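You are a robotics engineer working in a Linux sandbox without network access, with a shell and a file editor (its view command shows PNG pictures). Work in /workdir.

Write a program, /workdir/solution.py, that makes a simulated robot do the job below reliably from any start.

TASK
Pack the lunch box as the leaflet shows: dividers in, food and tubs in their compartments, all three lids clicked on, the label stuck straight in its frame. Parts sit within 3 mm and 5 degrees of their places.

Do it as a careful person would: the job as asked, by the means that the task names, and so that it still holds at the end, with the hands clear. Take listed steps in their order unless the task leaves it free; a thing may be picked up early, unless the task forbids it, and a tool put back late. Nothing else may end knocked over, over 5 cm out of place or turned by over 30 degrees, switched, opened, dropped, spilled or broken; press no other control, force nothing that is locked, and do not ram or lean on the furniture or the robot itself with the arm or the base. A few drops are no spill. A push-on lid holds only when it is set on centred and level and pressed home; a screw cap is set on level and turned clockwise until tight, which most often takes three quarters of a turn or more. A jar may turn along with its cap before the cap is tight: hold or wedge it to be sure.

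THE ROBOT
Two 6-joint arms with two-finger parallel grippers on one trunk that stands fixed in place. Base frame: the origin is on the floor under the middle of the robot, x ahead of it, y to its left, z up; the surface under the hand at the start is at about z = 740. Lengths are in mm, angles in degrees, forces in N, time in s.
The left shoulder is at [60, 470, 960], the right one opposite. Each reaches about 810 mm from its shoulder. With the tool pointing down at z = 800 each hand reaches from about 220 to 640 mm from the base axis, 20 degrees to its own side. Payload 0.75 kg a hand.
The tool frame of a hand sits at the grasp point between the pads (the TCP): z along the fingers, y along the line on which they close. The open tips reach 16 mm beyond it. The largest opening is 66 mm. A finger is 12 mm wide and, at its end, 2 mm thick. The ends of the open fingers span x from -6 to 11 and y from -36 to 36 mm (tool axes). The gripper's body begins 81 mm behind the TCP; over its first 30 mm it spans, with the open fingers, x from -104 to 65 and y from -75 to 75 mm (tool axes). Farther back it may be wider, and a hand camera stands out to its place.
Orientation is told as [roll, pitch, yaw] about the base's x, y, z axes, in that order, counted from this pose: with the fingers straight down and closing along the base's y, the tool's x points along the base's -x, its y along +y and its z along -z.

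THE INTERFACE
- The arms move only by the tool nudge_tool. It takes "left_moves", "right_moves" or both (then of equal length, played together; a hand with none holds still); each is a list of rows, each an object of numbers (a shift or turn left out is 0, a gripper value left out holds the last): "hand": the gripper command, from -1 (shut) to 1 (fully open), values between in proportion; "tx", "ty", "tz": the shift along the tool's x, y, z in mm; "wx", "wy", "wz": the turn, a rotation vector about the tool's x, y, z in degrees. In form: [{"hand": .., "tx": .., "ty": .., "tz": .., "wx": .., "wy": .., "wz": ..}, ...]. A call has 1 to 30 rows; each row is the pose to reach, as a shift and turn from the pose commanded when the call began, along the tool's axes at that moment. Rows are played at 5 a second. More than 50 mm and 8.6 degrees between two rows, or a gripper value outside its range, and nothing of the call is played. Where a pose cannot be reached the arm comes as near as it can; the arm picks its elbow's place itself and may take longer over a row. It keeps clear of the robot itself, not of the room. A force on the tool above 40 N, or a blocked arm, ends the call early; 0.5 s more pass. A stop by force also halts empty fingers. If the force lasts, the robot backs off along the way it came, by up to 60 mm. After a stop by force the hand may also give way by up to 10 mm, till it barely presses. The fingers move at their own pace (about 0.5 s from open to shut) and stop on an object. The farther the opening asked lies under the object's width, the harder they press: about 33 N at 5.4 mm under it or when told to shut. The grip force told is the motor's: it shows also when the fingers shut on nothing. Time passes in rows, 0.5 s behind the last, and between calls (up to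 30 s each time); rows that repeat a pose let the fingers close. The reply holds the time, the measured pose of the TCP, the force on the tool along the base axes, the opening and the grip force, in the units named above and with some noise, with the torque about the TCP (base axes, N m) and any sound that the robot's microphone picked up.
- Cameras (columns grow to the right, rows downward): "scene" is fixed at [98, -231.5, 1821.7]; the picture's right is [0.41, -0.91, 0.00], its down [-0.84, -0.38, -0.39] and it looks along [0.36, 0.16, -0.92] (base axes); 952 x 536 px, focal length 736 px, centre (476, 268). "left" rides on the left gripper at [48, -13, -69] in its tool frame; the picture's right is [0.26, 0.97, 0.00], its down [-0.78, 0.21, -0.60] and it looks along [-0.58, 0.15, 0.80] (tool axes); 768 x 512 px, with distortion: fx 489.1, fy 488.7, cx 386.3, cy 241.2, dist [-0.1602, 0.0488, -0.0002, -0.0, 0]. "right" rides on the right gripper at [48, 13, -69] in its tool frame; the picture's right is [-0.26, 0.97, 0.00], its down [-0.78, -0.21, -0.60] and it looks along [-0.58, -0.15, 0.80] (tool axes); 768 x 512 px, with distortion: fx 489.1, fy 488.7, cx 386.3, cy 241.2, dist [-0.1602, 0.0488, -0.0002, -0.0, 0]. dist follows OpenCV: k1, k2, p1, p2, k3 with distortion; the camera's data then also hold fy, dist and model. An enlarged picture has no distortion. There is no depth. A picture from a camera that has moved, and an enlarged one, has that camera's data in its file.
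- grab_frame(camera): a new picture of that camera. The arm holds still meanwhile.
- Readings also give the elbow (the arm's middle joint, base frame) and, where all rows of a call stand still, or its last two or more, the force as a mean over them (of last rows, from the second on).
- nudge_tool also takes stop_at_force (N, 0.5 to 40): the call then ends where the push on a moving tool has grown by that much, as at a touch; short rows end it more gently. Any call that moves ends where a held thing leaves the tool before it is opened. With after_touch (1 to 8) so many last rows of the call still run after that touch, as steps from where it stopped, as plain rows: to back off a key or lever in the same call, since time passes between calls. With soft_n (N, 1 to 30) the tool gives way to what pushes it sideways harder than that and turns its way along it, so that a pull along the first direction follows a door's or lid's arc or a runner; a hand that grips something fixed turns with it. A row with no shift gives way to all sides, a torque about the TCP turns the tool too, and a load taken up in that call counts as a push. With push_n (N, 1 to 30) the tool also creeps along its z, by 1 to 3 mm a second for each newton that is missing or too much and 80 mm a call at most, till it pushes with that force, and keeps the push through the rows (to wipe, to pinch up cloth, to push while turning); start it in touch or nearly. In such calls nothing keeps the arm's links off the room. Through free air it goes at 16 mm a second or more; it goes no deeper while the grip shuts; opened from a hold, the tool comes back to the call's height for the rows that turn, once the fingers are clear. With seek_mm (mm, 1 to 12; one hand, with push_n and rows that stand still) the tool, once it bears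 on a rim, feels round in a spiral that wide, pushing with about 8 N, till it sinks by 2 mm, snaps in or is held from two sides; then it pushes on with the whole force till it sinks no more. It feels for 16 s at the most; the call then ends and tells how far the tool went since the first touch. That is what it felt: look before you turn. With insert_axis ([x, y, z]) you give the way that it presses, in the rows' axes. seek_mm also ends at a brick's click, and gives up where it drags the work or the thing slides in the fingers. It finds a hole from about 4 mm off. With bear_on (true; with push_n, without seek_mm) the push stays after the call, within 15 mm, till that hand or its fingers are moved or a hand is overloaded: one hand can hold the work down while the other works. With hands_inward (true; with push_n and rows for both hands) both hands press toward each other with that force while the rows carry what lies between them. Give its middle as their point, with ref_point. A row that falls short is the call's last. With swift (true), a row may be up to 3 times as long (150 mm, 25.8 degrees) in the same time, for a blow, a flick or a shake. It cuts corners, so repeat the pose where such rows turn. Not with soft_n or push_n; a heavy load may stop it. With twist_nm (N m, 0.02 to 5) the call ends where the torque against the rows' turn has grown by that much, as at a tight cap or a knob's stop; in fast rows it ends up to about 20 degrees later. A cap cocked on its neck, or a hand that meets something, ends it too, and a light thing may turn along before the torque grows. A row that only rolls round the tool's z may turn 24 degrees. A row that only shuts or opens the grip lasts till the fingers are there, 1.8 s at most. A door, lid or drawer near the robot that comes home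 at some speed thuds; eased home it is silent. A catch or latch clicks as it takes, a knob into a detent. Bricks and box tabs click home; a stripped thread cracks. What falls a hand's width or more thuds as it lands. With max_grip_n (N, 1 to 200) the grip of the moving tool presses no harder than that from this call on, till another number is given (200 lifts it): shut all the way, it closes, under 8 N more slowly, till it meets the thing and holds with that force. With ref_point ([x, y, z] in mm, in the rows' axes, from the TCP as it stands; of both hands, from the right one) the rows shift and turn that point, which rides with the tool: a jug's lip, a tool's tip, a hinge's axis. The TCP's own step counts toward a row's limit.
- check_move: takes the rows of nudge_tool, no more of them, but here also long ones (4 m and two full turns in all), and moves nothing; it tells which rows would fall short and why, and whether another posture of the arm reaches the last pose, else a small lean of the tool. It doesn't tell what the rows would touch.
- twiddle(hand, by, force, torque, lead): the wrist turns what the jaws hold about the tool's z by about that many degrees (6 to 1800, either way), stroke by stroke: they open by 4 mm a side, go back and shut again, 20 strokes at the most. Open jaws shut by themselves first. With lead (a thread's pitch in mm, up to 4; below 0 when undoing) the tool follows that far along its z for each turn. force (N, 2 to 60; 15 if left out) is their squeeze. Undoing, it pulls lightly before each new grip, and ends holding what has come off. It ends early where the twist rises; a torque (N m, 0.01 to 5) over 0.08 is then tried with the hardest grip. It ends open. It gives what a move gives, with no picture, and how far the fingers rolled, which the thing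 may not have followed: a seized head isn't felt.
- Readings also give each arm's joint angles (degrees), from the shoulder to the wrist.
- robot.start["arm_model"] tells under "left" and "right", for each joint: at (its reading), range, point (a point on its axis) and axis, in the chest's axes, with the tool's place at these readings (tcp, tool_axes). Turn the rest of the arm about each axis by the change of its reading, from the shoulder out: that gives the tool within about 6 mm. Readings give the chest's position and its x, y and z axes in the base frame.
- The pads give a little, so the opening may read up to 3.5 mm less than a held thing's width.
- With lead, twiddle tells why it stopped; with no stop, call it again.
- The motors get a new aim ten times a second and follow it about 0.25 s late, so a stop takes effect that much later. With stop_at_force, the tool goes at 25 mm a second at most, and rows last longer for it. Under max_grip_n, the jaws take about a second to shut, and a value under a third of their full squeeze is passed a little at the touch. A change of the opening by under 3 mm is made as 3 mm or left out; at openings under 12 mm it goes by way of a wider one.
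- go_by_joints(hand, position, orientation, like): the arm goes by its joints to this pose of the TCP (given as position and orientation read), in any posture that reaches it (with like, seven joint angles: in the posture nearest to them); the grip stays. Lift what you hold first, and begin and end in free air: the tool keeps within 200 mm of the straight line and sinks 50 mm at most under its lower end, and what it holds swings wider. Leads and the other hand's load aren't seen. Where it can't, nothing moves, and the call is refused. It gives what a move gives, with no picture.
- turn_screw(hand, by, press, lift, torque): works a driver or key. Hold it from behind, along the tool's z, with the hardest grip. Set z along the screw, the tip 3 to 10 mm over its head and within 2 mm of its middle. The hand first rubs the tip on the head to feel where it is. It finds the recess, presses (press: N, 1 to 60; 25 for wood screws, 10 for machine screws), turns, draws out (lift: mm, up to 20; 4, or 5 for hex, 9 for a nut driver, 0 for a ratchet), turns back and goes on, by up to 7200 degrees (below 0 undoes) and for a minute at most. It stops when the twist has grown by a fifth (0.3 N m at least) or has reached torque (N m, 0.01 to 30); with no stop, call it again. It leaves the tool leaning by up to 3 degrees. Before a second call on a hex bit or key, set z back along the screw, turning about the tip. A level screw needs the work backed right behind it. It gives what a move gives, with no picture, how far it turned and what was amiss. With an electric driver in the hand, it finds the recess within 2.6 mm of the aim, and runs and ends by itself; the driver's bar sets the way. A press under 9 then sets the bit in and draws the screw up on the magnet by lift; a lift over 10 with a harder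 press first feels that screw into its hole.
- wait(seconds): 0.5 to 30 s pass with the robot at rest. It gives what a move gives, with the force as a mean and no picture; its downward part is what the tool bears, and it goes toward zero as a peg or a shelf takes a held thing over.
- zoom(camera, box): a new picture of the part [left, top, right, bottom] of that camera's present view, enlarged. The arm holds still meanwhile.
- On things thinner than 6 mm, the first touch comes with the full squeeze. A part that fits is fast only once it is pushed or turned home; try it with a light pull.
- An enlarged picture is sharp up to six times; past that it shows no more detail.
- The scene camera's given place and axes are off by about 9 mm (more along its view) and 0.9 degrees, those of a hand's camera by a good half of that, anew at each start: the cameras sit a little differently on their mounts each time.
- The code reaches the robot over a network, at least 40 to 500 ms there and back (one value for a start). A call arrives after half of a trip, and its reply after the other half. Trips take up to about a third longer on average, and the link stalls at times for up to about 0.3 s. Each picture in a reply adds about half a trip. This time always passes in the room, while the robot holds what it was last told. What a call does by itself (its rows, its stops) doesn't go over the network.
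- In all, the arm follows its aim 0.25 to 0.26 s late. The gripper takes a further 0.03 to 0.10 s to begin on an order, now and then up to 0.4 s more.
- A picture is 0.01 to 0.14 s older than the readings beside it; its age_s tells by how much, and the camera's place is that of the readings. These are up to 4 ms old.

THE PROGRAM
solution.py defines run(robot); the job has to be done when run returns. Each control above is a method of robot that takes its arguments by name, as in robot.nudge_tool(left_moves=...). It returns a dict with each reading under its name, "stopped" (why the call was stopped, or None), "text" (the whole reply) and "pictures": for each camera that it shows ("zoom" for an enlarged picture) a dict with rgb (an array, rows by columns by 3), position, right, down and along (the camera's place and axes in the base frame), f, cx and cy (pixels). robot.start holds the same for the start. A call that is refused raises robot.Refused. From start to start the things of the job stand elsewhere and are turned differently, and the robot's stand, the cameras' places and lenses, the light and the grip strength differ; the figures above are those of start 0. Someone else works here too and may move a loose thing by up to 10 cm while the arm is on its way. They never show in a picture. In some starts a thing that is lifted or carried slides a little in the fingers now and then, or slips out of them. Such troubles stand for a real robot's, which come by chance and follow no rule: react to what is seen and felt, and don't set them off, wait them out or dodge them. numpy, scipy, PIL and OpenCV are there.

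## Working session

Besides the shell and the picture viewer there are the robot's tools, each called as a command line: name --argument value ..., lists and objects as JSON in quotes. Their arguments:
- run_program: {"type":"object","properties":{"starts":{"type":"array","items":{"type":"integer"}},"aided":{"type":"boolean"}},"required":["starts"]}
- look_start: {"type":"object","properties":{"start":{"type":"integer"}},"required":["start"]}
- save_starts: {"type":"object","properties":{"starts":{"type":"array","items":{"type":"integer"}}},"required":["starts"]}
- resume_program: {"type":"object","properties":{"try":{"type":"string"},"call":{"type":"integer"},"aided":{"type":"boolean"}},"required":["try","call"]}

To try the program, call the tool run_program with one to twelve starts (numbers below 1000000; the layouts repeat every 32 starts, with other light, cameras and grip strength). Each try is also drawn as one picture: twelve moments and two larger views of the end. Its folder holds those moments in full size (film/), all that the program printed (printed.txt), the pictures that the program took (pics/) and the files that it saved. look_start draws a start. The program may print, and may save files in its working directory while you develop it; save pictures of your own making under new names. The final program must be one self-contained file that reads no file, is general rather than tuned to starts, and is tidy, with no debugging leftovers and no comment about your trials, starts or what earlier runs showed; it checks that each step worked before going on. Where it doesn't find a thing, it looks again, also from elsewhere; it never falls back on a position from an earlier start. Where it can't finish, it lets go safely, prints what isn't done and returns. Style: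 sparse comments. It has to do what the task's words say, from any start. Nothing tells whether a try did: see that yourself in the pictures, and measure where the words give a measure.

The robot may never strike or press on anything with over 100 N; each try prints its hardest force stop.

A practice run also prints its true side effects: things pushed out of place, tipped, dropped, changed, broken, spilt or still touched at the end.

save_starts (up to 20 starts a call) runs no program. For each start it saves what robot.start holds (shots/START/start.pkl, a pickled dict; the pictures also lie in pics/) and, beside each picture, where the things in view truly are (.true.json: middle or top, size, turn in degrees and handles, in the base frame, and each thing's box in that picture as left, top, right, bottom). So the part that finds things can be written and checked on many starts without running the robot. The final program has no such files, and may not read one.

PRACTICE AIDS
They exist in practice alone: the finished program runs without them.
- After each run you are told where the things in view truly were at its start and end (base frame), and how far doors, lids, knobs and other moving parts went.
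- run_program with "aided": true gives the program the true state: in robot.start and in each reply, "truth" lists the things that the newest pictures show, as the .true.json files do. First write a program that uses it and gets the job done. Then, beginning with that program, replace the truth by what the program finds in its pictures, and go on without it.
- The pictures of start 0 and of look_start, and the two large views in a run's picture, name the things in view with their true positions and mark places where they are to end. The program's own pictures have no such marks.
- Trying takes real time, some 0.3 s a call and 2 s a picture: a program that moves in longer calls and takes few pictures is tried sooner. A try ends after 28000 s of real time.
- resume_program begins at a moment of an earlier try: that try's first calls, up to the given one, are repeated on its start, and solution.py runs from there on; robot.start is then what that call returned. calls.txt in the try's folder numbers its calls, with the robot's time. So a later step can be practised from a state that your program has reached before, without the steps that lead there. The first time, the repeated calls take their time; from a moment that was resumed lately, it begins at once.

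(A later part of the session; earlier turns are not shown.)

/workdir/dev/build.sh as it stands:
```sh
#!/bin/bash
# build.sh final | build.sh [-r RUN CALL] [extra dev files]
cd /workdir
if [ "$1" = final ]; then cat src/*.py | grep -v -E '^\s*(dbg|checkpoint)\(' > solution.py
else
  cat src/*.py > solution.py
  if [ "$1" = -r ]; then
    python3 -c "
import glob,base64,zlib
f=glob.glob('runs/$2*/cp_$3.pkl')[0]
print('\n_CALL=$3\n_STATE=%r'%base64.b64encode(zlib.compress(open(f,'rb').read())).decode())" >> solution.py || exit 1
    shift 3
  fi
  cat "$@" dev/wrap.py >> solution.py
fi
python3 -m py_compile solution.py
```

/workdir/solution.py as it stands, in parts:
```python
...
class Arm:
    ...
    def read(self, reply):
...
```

```bash
cd /workdir && cat src/30_calib.py src/50_plan.py
```

```text
# ---------------------------------------------------------------- calibration

BOX = np.array([123.0, 88.5, 50.0])
# The middle and half size of the part of the table that the box stands on.
BOX_AREA = np.array([355.0, -150.0, TABLE]), np.array([170.0, 230.0])
RIM = rectangle(BOX[0], BOX[1], BOX[2], 12, 4)
RIM_LINE = frame_marks(BOX[0] - 0.3, BOX[1] - 0.3, BOX[2], 12, 4)


def finger_outline():
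    """The edges of the open fingers' last 30 mm that the hand's camera sees against the room, in tool axes."""
    parts, y = [], OPENING / 2
    for s in (-1, 1):
        parts.append(segment([-2.15, s * (y + 0.27), 14], [-11.27, s * (y + 2.71), -12], [-1, 0, 0], 2))
        parts.append(segment([0, s * (y + 0.08), 16], [5, s * (y + 0.08), 16.42], [0, 0, 1], 1))
        parts.append(segment([8.88, s * (y + 2.39), 14], [14.18, s * (y + 13.9), -12], [0.3, s, 0], 2))
    return joined(parts)


def signed_distance(mask):
    mask = mask.astype(np.uint8)
    return cv2.distanceTransform(1 - mask, cv2.DIST_L2, 5) - cv2.distanceTransform(mask, cv2.DIST_L2, 5)


def dark_mask(view):
    level = cv2.blur(view.rgb.max(2), (3, 3))
    return cv2.dilate((level < 0.27 * np.percentile(level, 80)).astype(np.uint8), np.ones((5, 5))) > 0


def best_shifts(view, outline, reach, turn, advances):
    """The four poses of the camera that best lay an outline on the picture's edges, by trying all."""
    smooth = cv2.GaussianBlur(view.grey, (0, 0), 3.5)
    clear = cv2.erode((~view.hidden).astype(np.uint8), np.ones((11, 11)), borderValue=0)
    clear[[0, -1]] = clear[:, [0, -1]] = 0
    grad = [cv2.Sobel(smooth, cv2.CV_32F, 1 - k, k) * clear for k in (0, 1)]
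    cap = np.percentile(np.hypot(*grad), 98.5)
    shifts = np.array(list(itertools.product(np.arange(-reach, reach + 1, 4), repeat=2)))
    found = []
    for roll, ahead in itertools.product(np.arange(-turn, turn + 0.1, 1.5), advances):
        pose = view.pose * Pose([0, 0, ahead], rz(roll))
        uv = view.project(outline[0], pose)
        normal = view.edges(view.grey, outline, 1, 0, pose)[2]
        col, row = np.moveaxis(np.clip(np.round(uv + shifts[:, None]), 0, view.size - 1).astype(int), -1, 0)
        score = np.clip(-grad[0][row, col] * normal[:, 0] - grad[1][row, col] * normal[:, 1], -cap / 2, cap).sum(1)
        du, dv = np.degrees(shifts[score.argmax()] / view.f)
        found.append((score.max(), pose * Pose(R=rot([dv, -du, 0]))))
    return [pose for _, pose in sorted(found, key=lambda entry: -entry[0])[:4]]


def fit_camera(view, image, outline, least, reaches, sigma):
    """The camera's pose from known edges: pose, information, points on an edge, points in sight."""
    start = view.pose
    x, info, hits, in_sight = fit_edges(
        [(view, image, least, lambda y: placed(start * start.nudged(y).inv(), outline))], sigma, reaches)
    return start.nudged(x), info, hits, in_sight


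def rim_outline(box, eye):
    """The rim's outer edge, less the sides that are seen from outside and so have no clear edge."""
    rim = placed(box, RIM)
    return rim[:, ((eye - rim[0]) * rim[1]).sum(1) < 0]


def rim_lines(eye):
    """Both edges of the rim's bright line, less the inner one on sides that are seen from outside; in the box's axes."""
    sight, inner = eye - RIM_LINE[0], np.arange(RIM_LINE.shape[1]) >= RIM_LINE.shape[1] // 2
    return RIM_LINE[:, ~(inner & ((sight * RIM_LINE[1]).sum(1) < -0.4 * sight[:, 2]))]


def looks_down(eye, point):
    """Whether a camera looks down steeply enough to measure by."""
    return unit(eye - point)[2] > 0.89


def rim_ridges(view, box):
    """Brings out the rim's line; seen from the side, the step from the rim to its ground counts for more."""
    return view.ridges(5, box.p, 0.15 if looks_down(view.pose.p, box.p) else 0.3)


def softened(info, shift, turn):
    """A square root of a pose's information, given that the pose itself is only known so well."""
    floor = np.diag(np.repeat([shift, turn], 3) ** 2)
    return np.linalg.cholesky(np.linalg.inv(np.linalg.inv(info + 1e-6 * np.eye(6)) + floor)).T


def table_tint(view, box):
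    """The camera's colour cast, from the grey table round the box."""
    points = box(joined(rectangle(BOX[0] + d, BOX[1] + d, 0, 0, 4) for d in (20, 35, 50, 70))[0])
    uv = view.project(points[view.shows(points)])
    colours = np.column_stack([view.sample(view.rgb[..., k], uv) for k in range(3)])
    colours = colours[(colours.max(1) > 0.45 * np.percentile(colours.max(1), 75)) & (colours.min(1) < 245)]
    tints = colours / colours.mean(1, keepdims=True)
    tint = np.median(tints, 0)
    for _ in range(4):
        distance = np.abs(tints - tint).max(1)
        tint = np.median(tints[distance <= np.percentile(distance, 50)], 0)
    return tint * view.white / np.mean(tint * view.white)


def sight_rim(view, box, reach=0, turn=0.0):
    """Where the camera is if the box stands as given: pose and information, or None."""
    outline, start, best = rim_outline(box, view.pose.p), view.pose, (0, None)
    for guess in best_shifts(view, outline, reach, turn, (-1.5 * turn, 0, 1.5 * turn)) if reach else [start]:
        view.pose = guess
        view.pose = fit_camera(view, view.grey, outline, 3, (12, 6), [6, 6, 6, 1.2, 1.2, 1.2])[0]
        pose, info, hits, in_sight = fit_camera(view, view.grey, outline, 3, (4, 2), [15, 15, 15, 3, 3, 3])
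        if hits > max(35, 0.75 * in_sight, best[0]):
            best = (hits, (pose, info))
    view.pose = start
    return best[1]


class Calibration:
    """The arms' errors and the box's pose, from pictures of the box's rim and of the fingers."""
    # For each arm: joint offsets, shift and tilt of its base, shift and turn of its camera.
    ARM_SIGMA = [1.5, 0.4, 0.4, 3, 2, 3] + [1.5, 2, 1.2, 0.3, 0.5] + [6, 6, 6, 0.7, 0.7, 0.7]

    def __init__(self, arms, box):
        self.arms, self.box = arms, box
        self.first_box = box
        self.x = np.zeros(37)
        self.sightings, self.mounts, self.tints = {}, {}, {}

    @staticmethod
    def parts(arm, x):
        return x[:6], Pose(arm.shoulder + x[6:9], rot([*x[9:11], 0])) * Pose(-arm.shoulder), arm.told_mount.nudged(x[11:])

    def apply(self, x):
        for arm, part in zip(self.arms, (x[:17], x[17:34])):
            arm.calibrated, arm.base, arm.mount = self.parts(arm, part)
            arm.offset = arm.calibrated
        self.box = self.first_box.nudged(np.r_[x[34:36], 0, 0, 0, x[36]])

    def errors(self, x):
        self.apply(x)
        errors = []
        for (arm, _), (q, seen, axes, weight) in self.sightings.items():
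            error = seen.to(self.box.inv() * arm.forward(q) * arm.mount)
            errors.append(weight @ np.r_[axes @ error[:3], axes @ error[3:]])
        return np.array(errors + [weight @ seen.to(arm.mount) for arm, (seen, weight) in self.mounts.items()])

    def update(self):
        self.x = solve(lambda x: self.errors(x).ravel(), self.x, 2 * self.ARM_SIGMA + [20, 20, 2], scale=3.0)[0]
        self.apply(self.x)

    def see_fingers(self, arm, pictures):
        """The fingers are what is large and stays dark in all pictures. Returns whether they are made out."""
        view, outline = View(pictures[0], arm.told_mount), finger_outline()
        level = np.max([picture["rgb"].max(2) for picture in pictures], 0).astype(np.float32)
        cut, sigma = 0.55 * np.percentile(level, 80), [6, 6, 6, 0.7, 0.7, 0.7]
        _, labels, sizes, _ = cv2.connectedComponentsWithStats(np.uint8(cv2.blur(level, (3, 3)) < cut))
        distance, fits = signed_distance((labels > 0) & (sizes[labels, cv2.CC_STAT_AREA] > 5000)), []
        for shift in itertools.product((0, -12, 12), repeat=3):
            x = np.r_[shift, 0, 0, 0]
            for scale in (10.0, 3.0):
                x = solve(lambda y: view.sample(distance, view.project(outline[0], arm.told_mount.nudged(y)), 0) / scale,
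                          x, sigma, scale=1.0, rounds=8)[0]
            view.pose = arm.told_mount.nudged(x)
            fits.append(fit_camera(view, -np.minimum(level, 1.25 * cut), outline, 4, (5, 3, 2), sigma))
            if fits[-1][2] > 0.9 * outline.shape[1]:
                break
        pose, info, hits, _ = max(fits, key=lambda fit: fit[2])
        self.mounts[arm] = (pose, softened(info, 0.1, 0.07))
        return hits > 0.7 * outline.shape[1]

    def see_box(self, arm, key, q, picture, reach, turn):
        view = View(picture, arm.forward(q) * arm.mount)
        view.hidden = dark_mask(view)
        seen = sight_rim(view, self.box, reach, turn)
        self.sightings.pop((arm, key), None)
        if seen:
            self.tints[arm, key] = table_tint(View(picture, seen[0]), self.box)
            self.sightings[arm, key] = (q, self.box.inv() * seen[0], self.box.R, softened(4 * seen[1], 0.25, 0.08))

    def fit(self, arm, shots):
        """Returns how many of the pictures agree with the result."""
        if not self.see_fingers(arm, [picture for _, picture in shots]):
            return 0
        self.update()
        for reach, turn in ((108, 7.5), (40, 3.0), (0, 0)):
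            for key, (q, picture) in enumerate(shots):
                self.see_box(arm, key, q, picture, reach, turn)
            self.update()
        tints = sorted((tint for key, tint in self.tints.items() if key[0] is arm), key=lambda tint: tint[0] / tint[2])
        arm.white = tints[len(tints) // 3] if tints else arm.white
        errors = np.linalg.norm(self.errors(self.x), axis=1)
        return sum(key[0] is arm and error < 12 for key, error in zip(self.sightings, errors))

    def stations(self, arm, count):
        """Postures that show the box and between them tell most about the arm."""
        def camera(q, x):
            offset, base, mount = self.parts(arm, x)
            return base * arm.told(q + offset) * mount

        options, target = [], self.box.p + UP * 40
        outward = bearing(target - arm.shoulder)
        for turn, pitch, roll, distance in itertools.product((-120, -80, -40, 0, 40, 80, 120), (-35, -15, 5, 25),
                                                             (-22, 0, 22), (230, 300, 380, 450)):
            R = rz(outward + turn) @ ry(pitch) @ rx(roll) @ DOWNWARD
            sight = R @ arm.told_mount.R @ unit([0, -0.2, 1])
            tool = Pose(target - distance * sight - R @ arm.told_mount.p, R)
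            q = arm.joints(tool, None, 20, 12)
            if q is None or q[4] < 25 or tool.p[2] < TABLE + 150 or tool.p[0] > self.box.p[0] + 90:
                continue
            if sight[2] > -0.56 or norm(tool.p[:2] - arm.shoulder[:2]) < 200:
                continue
            eye = camera(q, np.zeros(17))
            J = np.column_stack([eye.to(camera(q, step)) / 0.01 for step in 0.01 * np.eye(17)])
            options.append((q, J * np.repeat([1, 4], 3)[:, None] * 230 / distance))
        info, chosen = np.diag(1 / np.square(self.ARM_SIGMA)), []
        for _ in range(min(count, len(options))):
            best = max(range(len(options)), key=lambda k: np.linalg.slogdet(info + options[k][1].T @ options[k][1])[1])
            q, J = options.pop(best)
            info += J.T @ J
            chosen.append(q)
        return sorted(chosen, key=lambda q: q[5])

    def run(self, arm, route, count=7):
        shots = []
        for q in self.stations(arm, count):
            arm.track(route(arm, arm.q, q, hand_points(OPENING)), OPENING)
            if not shots:
                arm.feel_play()
            arm.relax()
            picture = arm.picture()
            shots.append((arm.q, picture))
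        return self.fit(arm, shots) >= count - 2


def find_box(view):
    """The box in a wide view: an evenly bright rectangle of its size with darker ground all round."""
    step = 3.0
    top, seen, grid = view.flat(view.grey, (430, -100), (330, 480), TABLE + BOX[2], step)
    top = np.log(top + 5)
    ground = np.median(top[seen & (top > np.percentile(top[seen], 45))])
    rough = np.abs(top - cv2.medianBlur(top, 5))
    top = np.clip(top - ground, -0.1, 0.45)
    offsets = np.stack(np.meshgrid(*[np.arange(-76, 77) * step] * 2, 0, indexing="ij"), -1)[:, :, 0]
    best, sight = (-np.inf, None), view.pose.p - BOX_AREA[0]
    for yaw in range(-135, 45, 3):
        # Seen from the side, the box's foot lies nearer than its rim.
        beyond = np.array([(np.abs((offsets - depth * sight / sight[2]) @ rz(yaw))[..., :2] - BOX[:2]).max(-1)
                           for depth in np.linspace(0, BOX[2], 6)])
        inner, band, outer = (np.float32(m / m.sum()) for m in
                              (beyond.max(0) < -20, np.abs(beyond[0] + 4.5) < 4.5, np.abs(beyond.min(0) - 11.5) < 8.5))
        score = cv2.filter2D(top, -1, (inner + band) / 2 - outer) - 12 * cv2.filter2D(rough, -1, inner)
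        if score.max() > best[0]:
            best = (score.max(), standing(*grid.reshape(-1, 3)[score.argmax(), :2], TABLE, yaw))
    return best[1] if best[0] > 0.05 else None


# ---------------------------------------------------------------- room and grasps

PAD = np.array([3.0, 0.0, 11.0])
HAND_BODY = [((-32, 28), (-75, 75), (-105, -81)), ((-45, 40), (-45, 45), (-215, -105)), ((38, 62), (-25, 25), (-84, -60)),
             ((-104, -45), (-24, 24), (-135, -97))]


def finger(gap, side, depths):
    return np.vstack([block(np.linspace(-1.45 - 0.35 * t, 8.47 + 0.2 * t, 4),
                            side * (gap / 2 + np.array([0.094 * t, 1.5 + 0.44 * min(t, 58)])), [16 - t]) for t in depths])


@functools.lru_cache(64)
def hand_points(gap):
    """Points on the hand's surface, in tool axes."""
    depths = np.r_[0:48:1.5, 48:98:7]
    body = [block(*(np.linspace(a, b, int((b - a) / 25) + 2) for a, b in part)) for part in HAND_BODY]
    return np.vstack([finger(gap, 1, depths), finger(gap, -1, depths)] + body)


def arm_parts(arm, q):
    """The arm as convex bodies."""
    tool, q = arm.forward(q), q + arm.offset
    elbow = arm.shoulder + arm.upper * (rz(arm.sense * q[0]) @ ry(q[1] + arm.crook))[:, 2]
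    cube = block(*[(-38, 38)] * 3)
    return ([tool(finger(arm.width, side, np.arange(0, 98, 4))) for side in (1, -1)]
            + [tool(np.vstack([block((-15, 0, 21), side * (arm.width / 2 + np.array([0.08 * (16 - z), 16, 31])), [z])
                               for z in (-30, -55, -81)])) for side in (1, -1)]
            + [tool(block(*part)) for part in HAND_BODY]
            + [np.vstack([elbow + cube, end + cube]) for end in (arm.shoulder, tool([0, 0, -arm.hand]))])


class Solid:
    """A block that stands on the origin of its pose; corner rounds its upright edges and bevel its level ones."""

    def __init__(self, pose, a, b, height, corner=0.0, bevel=0.0):
        self.pose, self.half = pose * Pose([0, 0, height / 2]), np.array([a, b, height / 2])
        self.corner, self.bevel = corner, bevel

    def distance(self, points):
        d = np.abs((points - self.pose.p) @ self.pose.R) - self.half + [self.corner, self.corner, self.bevel]
        out = np.maximum(d, 0)
        flat = np.hypot(out[..., 0], out[..., 1]) + np.minimum(d[..., :2].max(-1), 0) - self.corner + self.bevel
        return np.hypot(np.maximum(flat, 0), out[..., 2]) + np.minimum(np.maximum(flat, d[..., 2]), 0) - self.bevel

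    def corners(self):
        return self.pose(block(*[(-h, h) for h in self.half]))


PLATFORM = Solid(standing(-124, 0, 0), 300, 650, 862)


def solid_of(kind, pose):
    return Solid(pose, *kind.half, kind.height, kind.corner, 11.0 * (kind.rough > 1.5))


def walls(pose, a, b, height, thickness):
    return ([Solid(pose * Pose([s * (a - thickness / 2), 0, 0]), thickness / 2, b, height) for s in (1, -1)]
            + [Solid(pose * Pose([0, s * (b - thickness / 2), 0]), a, thickness / 2, height) for s in (1, -1)])


def clearance(poses, points, solids, most=30.0):
    """For each pose, how near its points come to any of the solids."""
    cloud = np.array([pose(points) for pose in poses])
    least = np.full(len(poses), most)
    for solid in solids:
        extent = np.abs(solid.pose.R) @ solid.half + most
        low = cloud[..., 2].min(0) < solid.pose.p[2] + extent[2]
        if low.any():
            near = (np.abs(cloud[:, low, :2] - solid.pose.p[:2]) < extent[:2]).all(-1).any(1)
            least[near] = np.minimum(least[near], solid.distance(cloud[near][:, low]).min(1))
    return least


@functools.lru_cache(None)
def grasps(kind):
    """Tool poses in the thing's axes, each as (cost, on taking it, once it hangs in the fingers)."""
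    spots, rolls, pitches = [(0, 0, 0, 0), (1.5, 0, 3, 0), (4, 0, 5.5, 0)], [0], range(-40, 41, 10)
    upright = kind in (LONG, SHORT)
    if kind in (TUB_LID, CAPPED_TUB, RADISH, SAUCE):
        spots, pitches = spots[:1 if kind.rough > 1 else 3], [*pitches, -35, 35, -45, 45]
    elif upright:
        spots = [(abs(x) / 25, x, 0, 0) for x in ((0, -40, 40) if kind is LONG else (-24, 24))]
        rolls, pitches = [0, -4, 4, -8, 8, -13, 13, -18, 18, -24, 24, -30, 30], range(-30, 31, 10)
    elif kind is BIG_LID:
        spots, pitches = [(0, x, 0, 90) for x in HANDLES], range(-30, 31, 10)
    elif kind.rough > 1.5:
        rolls, pitches = [0, -12, 12, -20, 20, -23, 23] if kind.round else [0, -6, 6], [*pitches, -5, 5]
    options = []
    for (cost, x, z, yaw), pitch, roll in itertools.product(spots, pitches, rolls):
        if abs(roll) * z > 100:
            continue
        rise = abs(roll) / 5 + min(5, abs(roll) / 2.6) if upright else abs(roll) / 9 + min(abs(pitch) / 14, 2.1) * (kind is TUB_LID)
        taking = standing(x, 0, kind.hold + z + rise, yaw) * Pose(R=rx(roll) @ ry(pitch) @ DOWNWARD) * Pose(-PAD)
        hanging = standing(x, 0, kind.hold) * Pose(R=ry(pitch) @ DOWNWARD) * Pose(-PAD) if upright else taking
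        cost += (pitch / 15) ** 2 + abs(pitch) / 20 + abs(roll) * (1 if upright else (1 + z) / 8)
        options.append((cost, taking, hanging))
    return sorted(options, key=lambda entry: entry[0])


def turns(kind, pose):
    return [pose * Pose(R=rz(angle)) for angle in range(0, 360, 15 if kind.round else 180)]


def reach_cost(arm, tool, rise):
    """What speaks against a posture, and its joint angles; None where the tool can't be there and rise from it."""
    span = max(norm(tool.up(z)([0, 0, -arm.hand]) - arm.shoulder) for z in (0, rise))
    spare = arm.upper + arm.fore - span
    q = arm.joints(tool, None, 4, np.array([8, 1, 8, 8, 8, 8])) if 4 < spare < 385 else None
    if q is None or q[4] < 10:
        return None
    stretch = max(0, 14 - spare) ** 2 / 8 + max(0, 30 - spare) ** 2 / 120 + max(0, 70 - spare) / 25
    return stretch + max(0, 16 - q[4]) / 4 + (q[5] / 140) ** 4 + (q[3] / 60) ** 2, q


def stances(arm, poses, grasp, points, solids, soft):
    """The poses of a thing at which this grasp is possible, as (cost, pose, joint angles)."""
    options = [(pose, reach_cost(arm, pose * grasp, TABLE + 65 - pose.p[2])) for pose in poses]
    options = [(pose, *found) for pose, found in options if found]
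    if not options:
        return []
    tools = [pose * grasp for pose, _, _ in options]
    room, far = clearance(tools, points, solids, 8.0), clearance(tools, points, soft, 15.0)
    return [(cost + 0.5 * max(0, 5 - r) ** 2 + (15 - f) / 10, pose, q)
            for (pose, cost, q), r, f in zip(options, room, far) if r > -0.7]


class Plan:
    """One arm takes a thing and sets it down at the pose end. The tool's poses are in the thing's axes."""

    def __init__(self, cost, arm, taking, hanging, end, gap):
        self.cost, self.arm, self.taking, self.hanging, self.end, self.gap = cost, arm, taking, hanging, end, gap


def grip_width(kind):
    """The opening at which the fingers touch a thing."""
    return 14.0 if kind is BIG_LID else min(2 * kind.half[1], kind.width + 3.5 - (kind.rough > 1.5))


def best_plan(arms, kind, start, end, solids, soft, margins=(7, 4.5), dislike=None):
    """The cheapest way to bring a thing from start to end; margins are the fingers' play on each side as they take it."""
    best, narrow = None, hand_points(min(OPENING, grip_width(kind) + 2))
    near = norm(start.p - end.p) < 15
    for (cost, taking, hanging), arm in itertools.product(grasps(kind), arms):
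        if best and cost > best.cost:
            break
        ends = [entry for entry in stances(arm, turns(kind, end), hanging, narrow, solids, soft)
                if not best or cost + entry[0] < best.cost]
        lean = 180 - hanging.tilt
        for extra, margin in enumerate(margins if ends else ()):
            gap = min(OPENING, grip_width(kind) + 2 * margin)
            low = max(0, 3.2 - taking(hand_points(gap))[:, 2].min())
            starts = stances(arm, turns(kind, start), taking, np.vstack([hand_points(gap), narrow]), solids, soft)
            for (a, first, p), (b, last, q) in itertools.product(starts, ends):
                total = cost + 1.5 * extra + 2 * low ** 2 + a + b + abs(p[5] - q[5]) / 120 * (1 + lean / 8)
                total += (dislike(arm, q) if dislike else 0) + 4 * (near and abs(p[5] - q[5]) > 12)
                if not best or total < best.cost:
                    turn = start.inv() * first
                    total += 3 * (kind in (CROQUETTE, RIB) and abs(wrap(last.yaw - turn.yaw - end.yaw)) > 90)
                    if not best or total < best.cost:
                        best = Plan(total, arm, turn * taking, turn * hanging, last * turn.inv(), gap)
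            if starts and not low and min(entry[0] for entry in starts) < 1.5:
                break
    return best


def rolling_plan(arms, kind, start, foot, solids, soft):
    """Rolls a round thing on its spot until its foot points down, or as far that way as a hand can."""
    best, gap = None, grip_width(kind) + 16
    points = np.vstack([hand_points(gap), hand_points(grip_width(kind))])
    starts = [standing(*start.p, bearing(foot) + turn) for turn in (0, -15, 15)]

    def options(arm, flip, poses, sense, height):
        for pitch in (0, 15, 25, 33, 40, 46, 52):
            grasp = Pose(UP * height, ry(sense * pitch) @ rz(flip) @ DOWNWARD) * Pose(-PAD)
            if grasp(points[points[:, 2] < -30])[:, 2].min() > 16:
                yield from ((*entry, grasp) for entry in stances(arm, poses, grasp, points, solids, soft))

    def lean(way):
        return np.degrees(np.arccos(np.clip(-way[2], -1, 1)))

    for arm, flip in itertools.product(arms, (0, 180)):
        for (a, first, p, taking), (b, last, q, hanging) in itertools.product(
                options(arm, flip, starts, -1, kind.hold), options(arm, flip, turns(kind, start), 1, kind.half[0])):
            rest = lean((last * hanging).R @ (first * taking).R.T @ foot)
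            cost = a + b + np.abs(p - q).max() / 60 + rest / 2
            if rest < max(28, lean(foot) - 60) and (not best or cost < best.cost):
                turn = start.inv() * first
                best = Plan(cost, arm, turn * taking, turn * hanging, last * turn.inv(), gap)
    return best
```

```bash
cd /workdir && cat src/60_cell.py; cat dev/x_common.py dev/x_all.py dev/wrap.py
```

```text
# ---------------------------------------------------------------- seeing and moving

# Where to look first: the middle and half size of a part of the table, counted from the box.
ZONES = [((235, 0), (115, 250), (LONG, SHORT)), ((-40, 365), (150, 195), (CROQUETTE, RIB, BITE, ROLL)),
         ((195, 210), (225, 135), (SAUCE, RADISH, TUB_LID)), ((215, 445), (205, 125), (SAUCE, RADISH, TUB_LID)),
         ((85, -295), (200, 120), (LABEL, BIG_LID))]
CARRY = TABLE + 64
BERTH = 34.0
FLOORS = {LONG: 6.0, SHORT: 6.0, CROQUETTE: FLOOR, RIB: FLOOR, BITE: FLOOR, ROLL: FLOOR, LABEL: 75.5}


class Cell:
    """The robot with its calibrated cameras, and what it knows of the things."""

    def __init__(self, robot, things):
        self.robot, self.things = robot, things
        self.right, self.left = self.arms = [Arm(robot, "right"), Arm(robot, "left")]
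        self.scene_pose = told_pose(robot.start["pictures"]["scene"])
        self.scene_white = np.ones(3)
        self.wide = View(robot.start["pictures"]["scene"], self.scene_pose)
        self.home = self.tray = None
        self.box = Thing(LUNCH_BOX)
        self.fixtures, self.leaflet, self.backdrop = [], [], []

    def of_kind(self, *kinds):
        return [thing for thing in self.things if thing.kind in kinds]

    def solids(self, *without):
        solids = self.fixtures + [PLATFORM]
        if self.box.kind is CLOSED_BOX:
            solids += [solid_of(CLOSED_BOX, self.box.pose)]
            solids += [Solid(self.box.pose * Pose([x, 0, CLOSED_BOX.height]), 7, 38, 16) for x in HANDLES]
        elif self.box.pose:
            solids += walls(self.box.pose, *BOX, 3)
        if self.tray:
            solids += walls(self.tray, *TRAY, 5)
        return solids + [solid_of(thing.kind, thing.pose) for thing in self.things if thing.pose and thing not in without]

    def route(self, arm, start, end, points, load=None):
        """A way by the joints that keeps these points of the tool off the back of the table and above the things."""
        def margin(path, points, solids):
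            poses = [arm.forward(q) for p, r in zip([start] + path, path) for q in (p, (p + r) / 2)] + [arm.forward(end)]
            room = clearance(poses, points, solids, BERTH)
            gone = np.cumsum([0, *np.linalg.norm(np.diff([pose.p for pose in poses], axis=0), axis=1)])
            # The farther it is from either end, the farther the hand may stray.
            needed = np.min([room[k] + 0.15 * (np.abs(gone - gone[k]) - 40).clip(0) for k in (0, -1)], 0)
            return (room + 2 - needed.clip(max=BERTH)).min()

        solids = self.solids(load) + [Solid(standing(0, 0, 0), 2000, 2000, TABLE)]
        if self.box.pose:
            solids.append(solid_of(LUNCH_BOX, self.box.pose))
        tuck = least((0, 0.06, 0.12, 0.2, 0.3, 0.45, 0.6), lambda tuck: min(
            (margin(arm.arc(start, end, tuck, 0), points[::4], [solid]) for solid in self.leaflet + self.backdrop), default=0))
        lift = least((0, 1.5, 3, 5, 8, 12, 18, 26), lambda lift: margin(arm.arc(start, end, tuck, lift), points, solids))
        return arm.arc(start, end, tuck, lift)

    def aloft(self, arm, q, points, level):
        """The posture above q in which these points of the tool clear a level, drawn in as far as that takes."""
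        pose = arm.forward(q)
        rise = level - pose(points)[:, 2].min()
        if rise < 3:
            return q
        inward = unit((arm.shoulder - pose.p) * [1, 1, 0])
        for back in range(0, 200, 3):
            high = arm.joints(pose.up(rise).shifted(inward * back), q, 2, 1)
            if high is not None:
                return high
        raise Failed("the %s hand can't rise" % arm.side)

    def upright(self, arm, start, via, end):
        """A straight way between two postures, by way of a third if that lies off it."""
        a, b, c = (arm.forward(q) for q in (start, via, end))
        if norm(np.cross(b.p - a.p, unit(c.p - a.p))) < 1:
            return arm.line(c, 95, start)
        return arm.line(b, 95, start) + arm.line(c, 95, via)

    def travel(self, arm, goal, load=None, held=None, gap=None, level=CARRY):
        """Rises, goes by the joints and comes down on a pose or posture; held is the load's pose in tool axes."""
        end = arm.joints(goal, None, 1, 1) if isinstance(goal, Pose) else goal
        if end is None:
            raise OutOfReach(arm)
        points = hand_points(round(max(arm.gap, arm.width, gap or 0)))
        if load:
            points = np.vstack([points, held(surface(load.kind))])
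        (clear, first), (ready, last) = ((self.aloft(arm, q, points, CARRY), self.aloft(arm, q, points, level))
                                         for q in (arm.q, end))
        rise, way = self.upright(arm, arm.q, clear, first), self.route(arm, first, last, points, load)
        done = True
        # Rows are relative, so a long way ends well off its aim unless it is gone in legs, each from new readings.
        for _ in range(4 * (goal is not end)):
            leg = [q for q in way if arm.apart(q, last) > 110 and arm.apart(q, first) < 500]
            if len(leg) < 5 or not done:
                break
            done = arm.track(rise + self.route(arm, first, leg[-1], points, load), gap)
            dbg("      way", arm.forward(leg[-1]).to(arm.pose))
            rise, first, way = [], arm.q, self.route(arm, arm.q, last, points, load)
        descent = self.upright(arm, last, ready, end) if last is not end else []
        if not (done and arm.track(rise + way + descent, gap)) or arm.apart(arm.q, end) > 30:
            raise Mishap("the %s hand was stopped on its way" % arm.side)
        dbg("      came", arm.forward(end).to(arm.pose)) if goal is not end else 0

    def box_area(self):
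        return (self.box.pose.p, 105 + 35 * np.abs(self.box.pose.R[:2, 0])) if self.box.pose else BOX_AREA

    def park(self, arm, *area):
        """Takes an arm to a near rest in which it leaves an area, or else the box, in the scene camera's sight."""
        arm.offset, points = arm.calibrated, spread(*(area or self.box_area()))
        posture = min(RESTS, key=lambda q: self.covering(arm, q, points) + np.abs(q - arm.q)[:2] @ [1e-4, 3e-4] + 0.02 * (q[1] > 0))
        for _ in range(3):
            if np.abs(arm.q - posture).max() < 4:
                return
            try:
                self.travel(arm, posture, level=CARRY + 15)
            except Mishap as mishap:
                dbg("   mishap", mishap)
                continue

    def masked(self, view, own=None):
        for arm in self.arms:
            for part in arm_parts(arm, arm.q)[:4 if arm is own else None]:
                view.hide(part, 5 if own else 4 * view.pixels_per_mm(part[0]))
        if not own:
            dark = cv2.morphologyEx(np.uint8(view.rgb.max(2) < 0.62 * view.brightness), cv2.MORPH_CLOSE, np.ones((11, 11)))
            view.hidden &= cv2.dilate(dark, np.ones((7, 7))) > 0
        return view

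    def covering(self, arm, q, points):
        """The share of these points that the arm would hide from the scene camera."""
        view = copy.copy(self.wide)
        view.pose, view.hidden = self.scene_pose, np.zeros(view.grey.shape, bool)
        for part in arm_parts(arm, q):
            view.hide(part, 2)
        return 1 - view.shows(points).mean()

    def scene(self, centre=None, half=None):
        """The scene camera's view, enlarged round a place if one is given; arms at rest make way for that."""
        if centre is not None:
            for arm in self.arms:
                if np.abs(RESTS - arm.q).max(1).min() < 4:
                    self.park(arm, centre, half)
            uv = np.clip(self.wide.project(spread(centre, half), self.scene_pose), 0, self.wide.size)
            if np.ptp(uv, axis=0).min() > 20:
                reply = self.robot.zoom(camera="scene", box=[int(v) for v in np.r_[uv.min(0), uv.max(0)]])
                view = View(reply["pictures"]["zoom"], self.scene_pose, self.scene_white)
                return self.masked(view)
        self.wide = View(self.robot.grab_frame(camera="scene")["pictures"]["scene"], self.scene_pose, self.scene_white)
        return self.masked(self.wide)

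    def glance(self, arm):
        picture = arm.picture()
        return self.masked(View(picture, arm.pose * arm.mount, arm.white), arm)

    def trimmed_glance(self, arm, *covers):
        """A glance, after which the arm's offsets suit its present posture by what it sees of the rim and the dividers."""
        view = self.glance(arm)
        blocked, start = view.hidden.copy(), view.pose
        for points in covers:
            view.hide(points, 10)
        red, grey = (cv2.GaussianBlur(image, (0, 0), 1.0) for image in
                     (vividness(view.rgb, 1, view.brightness) / 0.3, view.grey / (0.08 * view.brightness)))
        marks = [(grey, rim_outline(self.box.pose, start.p))]
        for thing in self.things:
            if thing.slotted:
                edges = silhouette(thing.kind.hull, thing.pose.inv()(start.p), 3.0)
                marks.append((red, placed(thing.pose, edges[:, edges[0, :, 2] > 30])))
            elif thing.box:
                view.hide(thing.pose(thing.kind.hull), 8)
        parts = [(view, image, 0.25, lambda y, outline=outline: placed(start * (arm.forward(arm.q + y) * arm.mount).inv(), outline))
                 for image, outline in marks]
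        sigma = np.array([0.12, 0.1, 0.12, 0.25, 0.25, 0.25])
        x, _, hits, in_sight = fit_edges(parts, sigma, (20, 10, 5, 3), slack=2.0)
        dbg("   trim", arm.pose.to(arm.forward(arm.q + x)), hits, in_sight)
        if hits > max(25, 0.25 * in_sight) and norm(x / sigma) < 7:
            arm.offset = arm.offset + x
        view.pose, view.hidden = arm.pose * arm.mount, blocked
        return view

    def scene_on_box(self, box):
        """Where the scene camera is if the box stands as given, or None."""
        close, fits = rim_ridges(self.scene(box.p, 160), box), []
        rim = placed(box, LUNCH_BOX.outline(box, close.pose.p))
        for guess in best_shifts(close, rim, 48, 3.0, range(-60, 61, 15)):
            close.pose = guess
            fits.append(fit_camera(close, close.grey, rim, 0.01, (12, 6, 3, 2, 2), [9, 9, 16, 0.5, 0.5, 0.7]))
        pose, _, hits, in_sight = max(fits, key=lambda fit: fit[2] - 5 * (fit is not fits[0]))
        dbg("   scene", self.scene_pose.to(pose), hits, in_sight)
        return pose if hits > 0.8 * max(in_sight, 200) else None

    def calibrate(self):
        for shift, part in ((0, 1), (0, 0.6), (-130, 0.6), (130, 0.6), (0, 1)):
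            for arm in self.arms:
                self.park(arm, BOX_AREA[0] + [0, shift, 0], part * BOX_AREA[1])
            box = find_box(self.scene())
            before = box and self.scene_on_box(box)
            if not before:
                continue
            self.scene_white = table_tint(self.wide, box)
            # The camera's place is told better than its aim.
            offset = (self.scene_pose.p - before.p) * [1, 1, 0]
            box, before = box.shifted(offset), before.shifted(offset)
            self.scene_pose = before
            self.box.put(box)
            self.home = box.p
            self.furnish()
            calibration, agreed = Calibration(self.arms, box), True
            for arm in self.arms:
                agreed = calibration.run(arm, self.route) and agreed
                self.park(arm)
            dbg("calibration", calibration.x, np.linalg.norm(calibration.errors(calibration.x), axis=1), calibration.apply(calibration.x), [a.play for a in self.arms])
            after = self.scene_on_box(box)
            rim = box(RIM[0])
            if agreed and after and np.abs((before.inv()(rim) - after.inv()(rim))[:, :2]).max() < 1.5:
                self.box.put(calibration.box)
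                self.home = calibration.box.p
                self.scene_pose = calibration.box * box.inv() * after
                return
        raise Failed("the cameras couldn't be calibrated on the box")

    def taken(self, kind, pose, by):
        """Whether another thing is known to stand there."""
        others = [thing for thing in self.things
                  if thing.pose and thing is not by and not thing.slotted and abs(thing.pose.p[2] - pose.p[2]) < 15]
        return any(Solid(thing.pose, *thing.kind.half, 100, thing.kind.corner).distance(pose.p + 20 * UP)
                   < max(10, kind.half[1] / 3) for thing in others)

    def sight(self, view, thing, candidates):
        """The first of a search's candidates that is free and fits the thing's outline, or None."""
        for score, pose in candidates[:8]:
            pose = score > 0.22 and not self.taken(thing.look, pose, thing) and thing.look.traced(view, pose)
            if pose:
                return pose
        return None

    def resight(self, view, thing, reach, turn):
        """Corrects the pose of a thing that stands about where it did. Returns whether it is seen."""
        pose = self.sight(view, thing, search(view, thing.look, thing.pose.p, reach, thing.pose.p[2], thing.pose.yaw, turn, True))
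        if pose:
            thing.put(Pose(pose.p, thing.pose.R) if thing.kind.round or not turn else pose, thing.box)
        return bool(pose)

    def resight_box(self, view, reach, turn, enough=0.78):
        """The same for the box, which is known by thin bright lines and more likely than not stands where it did."""
        kind, before = self.box.kind, self.box.pose
        view = rim_ridges(view, before) if kind is LUNCH_BOX else view.ridges(5, before.p)
        guesses = [before] + [pose for _, pose in search(view, kind, before.p, reach, TABLE, before.yaw, turn)[:3]]
        fits = [fit_pose(kind, guess, [view], reach=2.5) for guess in guesses]
        pose, fitting, visible = max(fits, key=lambda fit: fit[1] * (fit[2] > 0.2) - norm(fit[0].p - before.p) / (20 * reach))
        dbg("      sight box", pose.p, "%.1f score 1 fit %.2f vis %.2f" % (pose.yaw, fitting, visible), truth_of("cream"))
        if fitting > 0.78 and visible > 0.2:
            self.box.put(standing(*pose.p[:2], TABLE, pose.yaw))
        return fitting > enough and visible > 0.2

    def box_view(self):
        return self.scene(*self.box_area())

    def track_box(self):
        """A close view of the box; finds it anew if it has been moved."""
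        for attempt in range(4):
            view = self.box_view()
            if self.resight_box(view, 12, 4):
                return view
            for arm in self.arms * (attempt == 1):
                self.park(arm)
            self.resight_box(self.scene(self.box.pose.p, 260), 130, 50)
        raise Failed("the box isn't to be found")

    @property
    def overhead(self):
        return looks_down(self.scene_pose.p, self.home)

    def inside_view(self):
        """Tracks the box and returns a view into it from above."""
        view = self.track_box()
        for _ in range(0 if self.overhead else 2):
            above = self.overlook(self.box.pose.p, 395, self.box.pose.yaw)
            seen = above and sight_rim(above, self.box.pose, 24, 1.5)
            dbg("   above", above and seen and above.pose.to(seen[0]))
            if seen:
                above.pose = seen[0]
                return above
        return view

    def floor_at(self, p):
        for pose, half in ((self.box.pose, BOX), (self.tray, TRAY)):
            if pose and (np.abs(pose.inv()(p))[:2] < half[:2]).all():
                return TABLE + FLOOR
        return TABLE

    def seek(self, view, thing, centre, half):
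        """Looks for a lost thing in a view. Returns whether it is found."""
        kind, yaw = thing.kind, thing.last.yaw if thing.last else -90
        floor = TABLE + FLOORS.get(kind, 0.0) * (kind in (LONG, SHORT, LABEL))
        if kind is BIG_LID and norm(centre[:2] - self.box.pose.p[:2]) < 130:
            floor = TABLE + BOX[2] - 2.5
        pose = self.sight(view, thing, search(view, kind, centre, half, floor, yaw))
        if not pose:
            return False
        sight = pose(UP * kind.level) - view.pose.p
        pose = pose.shifted(sight * (max(floor, self.floor_at(pose.p)) - floor) / sight[2])
        inside = (np.abs(self.box.pose.inv()(pose.p))[:2] < BOX[:2]).all()
        thing.put(pose, self.box if inside else None)
        return True

    def overlook(self, centre, distance=320, yaw=None):
        """A hand camera's view of a place from above, or None. What lies along yaw shows between the fingers."""
        target, points = np.r_[centre[:2], TABLE], hand_points(OPENING)
        for lean, arm in itertools.product((0, 8, 16, 28, 42), sorted(self.arms, key=lambda arm: norm(arm.shoulder - target))):
            outward = bearing(target - arm.shoulder)
            R = rz(outward + (wrap(yaw - outward, 180) if yaw is not None else 0)) @ ry(-lean) @ rz(-90) @ DOWNWARD
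            tool = Pose(target, R) * Pose([-arm.mount.p[1], 0, -distance]) * arm.mount.inv()
            if reach_cost(arm, tool, 0) and clearance([tool], points, self.solids() + self.leaflet)[0] > 25:
                try:
                    self.travel(arm, tool, gap=OPENING)
                    return self.glance(arm)
                except Mishap:
                    return None
                finally:
                    self.park(arm)
        return None

    def lookouts(self, thing):
        """Views of where a thing was last seen and of where its kind is laid out, each with its rectangle of the table."""
        areas = [(thing.last.p[:2], np.array([130, 130]))] if thing.last else []
        areas += [(self.home[:2] + shift, np.add(half, 60)) for shift, half, kinds in ZONES if thing.kind in kinds]
        by_scene = ((self.scene(centre, half + thing.kind.half[0]), centre, half) for centre, half in areas)
        by_hand = ((self.overlook(centre + half * corner), centre + half * corner, 0.7 * half)
                   for centre, half in areas for corner in [(0, 0), *itertools.product((-0.45, 0.45), repeat=2)])
        return itertools.chain(*(by_scene, by_hand)[::1 if self.overhead else -1])

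    def find(self, thing):
        for arm in self.arms:
            self.park(arm)
        if not any(view and self.seek(view, thing, centre, half) for view, centre, half in self.lookouts(thing)):
            raise Failed("the %s isn't to be found" % thing.kind.name)

    def find_lost(self):
        for thing in self.things:
            if not thing.pose:
                self.find(thing)

    def update(self, thing):
        """Makes sure of where a loose thing and its neighbours stand; if it is lost, they may have gone with it."""
        last = thing.pose or thing.last
        centre, yaw = last.p, None if thing.kind.round else last.yaw
        view = not self.overhead and self.overlook(centre, 320, yaw) or self.scene(centre, 130)
        for other in self.things:
            if other.pose and not other.box and norm((other.pose.p - centre)[:2]) < 110:
                if other.shown(view) > 0.9 and not self.resight(view, other, 6 if self.overhead else 14, 4):
                    other.lose()
        self.find_lost()

    def survey(self):
        for shift, half, kinds in ZONES:
            centre, half = self.home[:2] + shift, np.array(half, float)
            view = self.scene(centre, half + 25)
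            for kind in kinds:
                missing = [thing for thing in self.of_kind(kind) if not thing.pose]
                candidates = missing and search(view, kind, centre, half, TABLE + FLOORS.get(kind, 0.0), -90,
                                                30 if isinstance(kind, Divider) else 90)
                for thing in missing:
                    thing.put(self.sight(view, thing, candidates))
        self.furnish()
        self.find_lost()
        self.furnish()

    def furnish(self):
        """Places the tray, the rack and the dispenser by the things that they hold, and the leaflet behind the rack."""
        food = [thing.pose.p[:2] for thing in self.of_kind(CROQUETTE, RIB, BITE, ROLL) if thing.pose]
        if len(food) > 4:
            centre, size, angle = cv2.minAreaRect(np.float32(food))
            self.tray = standing(*centre, TABLE, angle + 90 * (size[0] < size[1]))
        dividers = [thing.pose for thing in self.of_kind(LONG, SHORT) if thing.pose]
        dividers = dividers or [standing(*self.home[:2] + ZONES[0][0], TABLE, -90)]
        middle, back = np.mean([pose.p for pose in dividers], 0), max(pose.p[0] for pose in dividers) + 60
        self.fixtures = [Solid(standing(*middle[:2], TABLE, dividers[0].yaw), 72, 50, 17)]
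        self.leaflet = [Solid(Pose([back, middle[1], TABLE], ry(15)) * Pose([50, 0, 0]), 50, 270, 320)]
        self.backdrop = [Solid(Pose([back - 15, 0, TABLE], ry(15)) * Pose([500, 0, 0]), 500, 2000, 900)]
        label = self.of_kind(LABEL)[0]
        if label.pose:
            if label.pose.R[0, 1] < 0:
                label.put(label.pose * Pose(R=rz(180)))
            self.fixtures.append(Solid(label.pose * Pose([0, 53, TABLE - label.pose.p[2]]), 59, 55, 75))


def least(options, margin):
    """The first option that leaves a margin, or else the one that comes nearest to it."""
    margins = []
    for option in options:
        margins.append(margin(option))
        if margins[-1] >= 0:
            return option
    return options[np.argmax(margins - 0.5 * np.arange(len(options)))]


def spread(centre, half):
    """Points all over a rectangle of the table, on it and as high as the box."""
    return block(*(np.linspace(-h, h, 13) for h in np.broadcast_to(half, 2)), (0, 60)) + np.r_[centre[:2], TABLE]


def surface(kind):
    """Points on a thing's surface."""
    if len(kind.hull) > 8:
        return kind.hull[::2]
    return block(*(np.linspace(-h, h, int(h / 8) + 2) for h in kind.half), (0, kind.height))


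def boot(robot):
    c = restored()
    if c:
        for a in c.arms:
            a.read(robot.start)
            if not hasattr(a, 'calibrated'): a.calibrated = a.offset
        for t in c.things + [c.box]:
            t.tries = 0
            for k, v in vars(Thing(LUNCH_BOX)).items():
                if not hasattr(t, k): setattr(t, k, v)
    else:
        c = Job(robot, leaflet()); c.calibrate(); dbg('box', c.box.pose.p, c.box.pose.yaw, truth_of('cream lunch'), [a.white for a in c.arms], c.scene_white)
        c.survey()
        for t in c.things:
            dbg('SURVEY', t.kind.name, t.pose.p, '%.0f' % t.pose.yaw, [x for x in sorted(robot.start.get('truth') or [], key=lambda x: norm(x['centre'][:2] - t.pose.p[:2]))[:1] for x in [(x['name'], t.pose.p[:2] - x['centre'][:2])]])
    return c


def run(robot):
    c = boot(robot)
    try:
        contents = [t for t in c.things if t.kind not in (TUB_LID, BIG_LID, LABEL)]
        if c.box.kind is LUNCH_BOX:
            c.pack(contents)
            for tub in c.of_kind(RADISH, SAUCE): c.cap(tub, contents)
            c.make_room(contents); c.close()
        c.stick()
        print('DONE')
    except (Failed, robot.Refused) as reason:
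        print('FAILED', reason); _tb.print_exc(file=_sys.stdout); c.let_go()


import pickle as _pickle, sys as _sys, traceback as _tb, time as _time, io as _io, base64 as _b64, zlib as _zlib
np.set_printoptions(precision=2, suppress=True, linewidth=220)
_R = [None]
def dbg(*a):
    print('[%d]' % getattr(_R[0], 'n', 0), *a)
def truth_of(word, near=None):
    ts = [t for t in (getattr(_R[0], 'truth', None) or []) if word in t['name']]
    if near is not None: ts = sorted(ts, key=lambda t: norm(np.array(t['centre'][:2]) - near[:2]))[:1]
    return [(t['centre'], t['yaw'], t['tilt']) for t in ts]
class _P(_pickle.Pickler):
    def persistent_id(s, o):
        if o is _R[0]: return 'robot'
        if isinstance(o, (type, Kind)):
            for k, v in list(globals().items()):
                if v is o and not k.startswith('_'): return 'g:' + k
        if isinstance(o, np.ndarray) and o.size > 20000: return 'z:' + repr(o.shape)
        if isinstance(o, dict) and 'pictures' in o: return 'reply'
class _U(_pickle.Unpickler):
    def persistent_load(s, i):
        return _R[0] if i == 'robot' else _R[0].start if i == 'reply' else globals()[i[2:]] if i[0] == 'g' else np.zeros(eval(i[2:]), np.uint8)
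def checkpoint(state):
    with open('cp_%d.pkl' % _R[0].n, 'wb') as f: _P(f).dump(state)
    print('== checkpoint', _R[0].n, 't', getattr(_R[0], 't', 0))
def restored():
    s = globals().get('_STATE')
    if s: _R[0].n = _CALL
    return s and _U(_io.BytesIO(_zlib.decompress(_b64.b64decode(s)))).load()
class _Log:
    def __init__(s, robot):
        s._r = robot; s.start = robot.start; s.Refused = robot.Refused; s.n = 0; s.truth = robot.start.get('truth'); s.t = 0
        s._f = open('log.pkl', 'wb'); s._put('start', {}, robot.start)
    def _put(s, name, kw, r):
        r = dict(r); r['pictures'] = {c: {k: v for k, v in p.items() if k != 'rgb'} for c, p in r.get('pictures', {}).items()}
        _pickle.dump((name, kw, r), s._f); s._f.flush()
    def __getattr__(s, name):
        def call(**kw):
            try: r = getattr(s._r, name)(**kw)
            except s.Refused as e: print('   <refused>', name, e, kw if name[0] == 'g' else ''); raise
            s._put(name, kw, r); s.n += 1; s.t = r.get('time_s', s.t)
            if r.get('pictures') and 'truth' in r: s.truth = r['truth']
            if r.get('stopped') or r.get('heard') or 'out of reach' in r['text']:
                print('   <call %d t=%s>' % (s.n, r.get('time_s')), r.get('stopped'), [l for l in r['text'].split('\n') if 'heard' in l or 'out of reach' in l])
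            return r
        return call
_glance, _scene = Cell.glance, Cell.scene
def _keep(v):
    with open('views.pkl', 'ab') as f: _pickle.dump((_R[0].n, v.pose.p, v.pose.R, np.packbits(v.hidden), v.white), f)
    return v
Cell.glance = lambda s, *a: _keep(_glance(s, *a))
Cell.scene = lambda s, *a: _keep(_scene(s, *a))
_run = run
def run(robot):
    out = _sys.stdout; _sys.stdout = open('dev.txt', 'w', buffering=1); t0 = _time.time()
    try:
        _R[0] = _Log(robot); _run(_R[0])
    except Exception:
        _tb.print_exc(file=_sys.stdout); print(_tb.format_exc()[-300:], file=out)
    finally:
        print('real %.0f s, cpu %.0f s, sim %s' % (_time.time() - t0, _time.process_time(), _R[0].t)); _sys.stdout = out
def true_seat(thing):
    b = truth_of('cream lunch'); word = {'rice roll': 'roll', 'tub lid': 'round tub', 'closed tub': ' tub lid'}.get(thing.kind.name, thing.kind.name); t = truth_of(word, thing.pose.p)
    if not b or not t: return ''
    box = standing(*b[0][0][:2], TABLE, b[0][1] + round(wrap(thing.box.pose.yaw - b[0][1]) / 180) * 180)
    box = standing(*box.p, box.yaw + 0.5 * np.clip(wrap(thing.box.pose.yaw - box.yaw), -0.5, 0.5))
    return 'true', (box.inv()(t[0][0]) - thing.place.p - UP * thing.kind.height / 2).round(1), round(wrap(t[0][1] - box.yaw - thing.place.yaw, 180)), t[0][2]
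Solid.bevel = 0.0
```

```bash
cd /workdir && cat > dev/lint.py <<'EOF'
import ast,sys,re
src=open('/workdir/solution.py').read(); tree=ast.parse(src); lines=src.split('\n')
for f in ast.walk(tree):
    if isinstance(f,(ast.FunctionDef,)):
        st={};ld=set()
        for n in ast.walk(f):
            if isinstance(n,ast.Name): (ld.add(n.id) if isinstance(n.ctx,ast.Load) else st.setdefault(n.id,n.lineno))
            if isinstance(n,ast.ExceptHandler) and n.name: st.setdefault(n.name,n.lineno)
        for a in f.args.args+f.args.kwonlyargs: st.setdefault(a.arg,f.lineno)
        for k,l in st.items():
            if k not in ld and k not in('_','self'): print('unused',l,f.name,k)
words=re.findall(r'\w+',src)
from collections import Counter
C=Counter(words)
for n in ast.walk(tree):
    if isinstance(n,(ast.FunctionDef,ast.ClassDef)) and C[n.name]<2 and not n.name.startswith('__'): print('never used',n.name)
    if isinstance(n,ast.Attribute) and isinstance(n.ctx,ast.Store) and not any(isinstance(m,ast.Attribute) and m.attr==n.attr and isinstance(m.ctx,ast.Load) for m in ast.walk(tree)): print('attr never read',n.attr,n.lineno)
for n in tree.body:
    if isinstance(n,ast.Assign):
        for t in ast.walk(n.targets[0]):
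            if isinstance(t,ast.Name) and C[t.id]<2: print('const never used',t.id)
import builtins
defined=set(dir(builtins))
for n in ast.walk(tree):
    if isinstance(n,(ast.FunctionDef,ast.ClassDef)): defined.add(n.name)
    if isinstance(n,ast.Name) and not isinstance(n.ctx,ast.Load): defined.add(n.id)
    if isinstance(n,ast.arg): defined.add(n.arg)
    if isinstance(n,ast.alias): defined.add((n.asname or n.name))
    if isinstance(n,ast.ExceptHandler) and n.name: defined.add(n.name)
print('undefined',{n.id for n in ast.walk(tree) if isinstance(n,ast.Name) and n.id not in defined})
W=int(sys.argv[1]) if len(sys.argv)>1 else 130
print(len(lines),'lines; long:',[(i+1,len(l)) for i,l in enumerate(lines) if len(l)>W], 'over120:',sum(len(l)>120 for l in lines))
EOF
dev/build.sh final; python3 dev/lint.py; grep -n -A2 "except Mishap" solution.py | head -90; cat dev/ed.py
```

```text
unused 1487 park mishap
unused 2311 poise mishap
unused 2336 clicked_on seen
unused 2539 stick mishap
never used on_level
attr never read force 391
undefined set()
2595 lines; long: [(1276, 132), (1481, 132), (1540, 132), (2411, 131)] over120: 44
1487:            except Mishap as mishap:
1488-                continue
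1489-
--
1682:                except Mishap:
1683-                    return None
1684-                finally:
--
2022:        except Mishap:
2023-            held = self.pivoted(arm, thing.kind, held, self.glance(arm))
2024-            # Stopped level and nearly down, it is home and only hangs lower in the fingers than it seems to.
--
2165:            except Mishap as mishap:
2166-                if not holds(arm, kind):
2167-                    thing.falls += 1
--
2192:            except Mishap as mishap:
2193-                spotted = isinstance(mishap, OutOfReach)
2194-                for arm in self.arms:
--
2311:            except Mishap as mishap:
2312-                self.park(arm)
2313-        raise Failed("the %s hand doesn't get to where it has to press" % arm.side)
--
2509:        except Mishap:
2510-            pass
2511-        arm.set_gap(0)
--
2539:            except Mishap as mishap:
2540-                self.park(self.right)
2541-                self.park(self.left)
def sub(path, old, new):
    path = __import__('glob').glob('/workdir/src/%s*.py' % path)[0] if len(path) == 2 else path
    s = open(path).read()
    assert s.count(old) == 1, (path, old, s.count(old))
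    open(path, 'w').write(s.replace(old, new))
```

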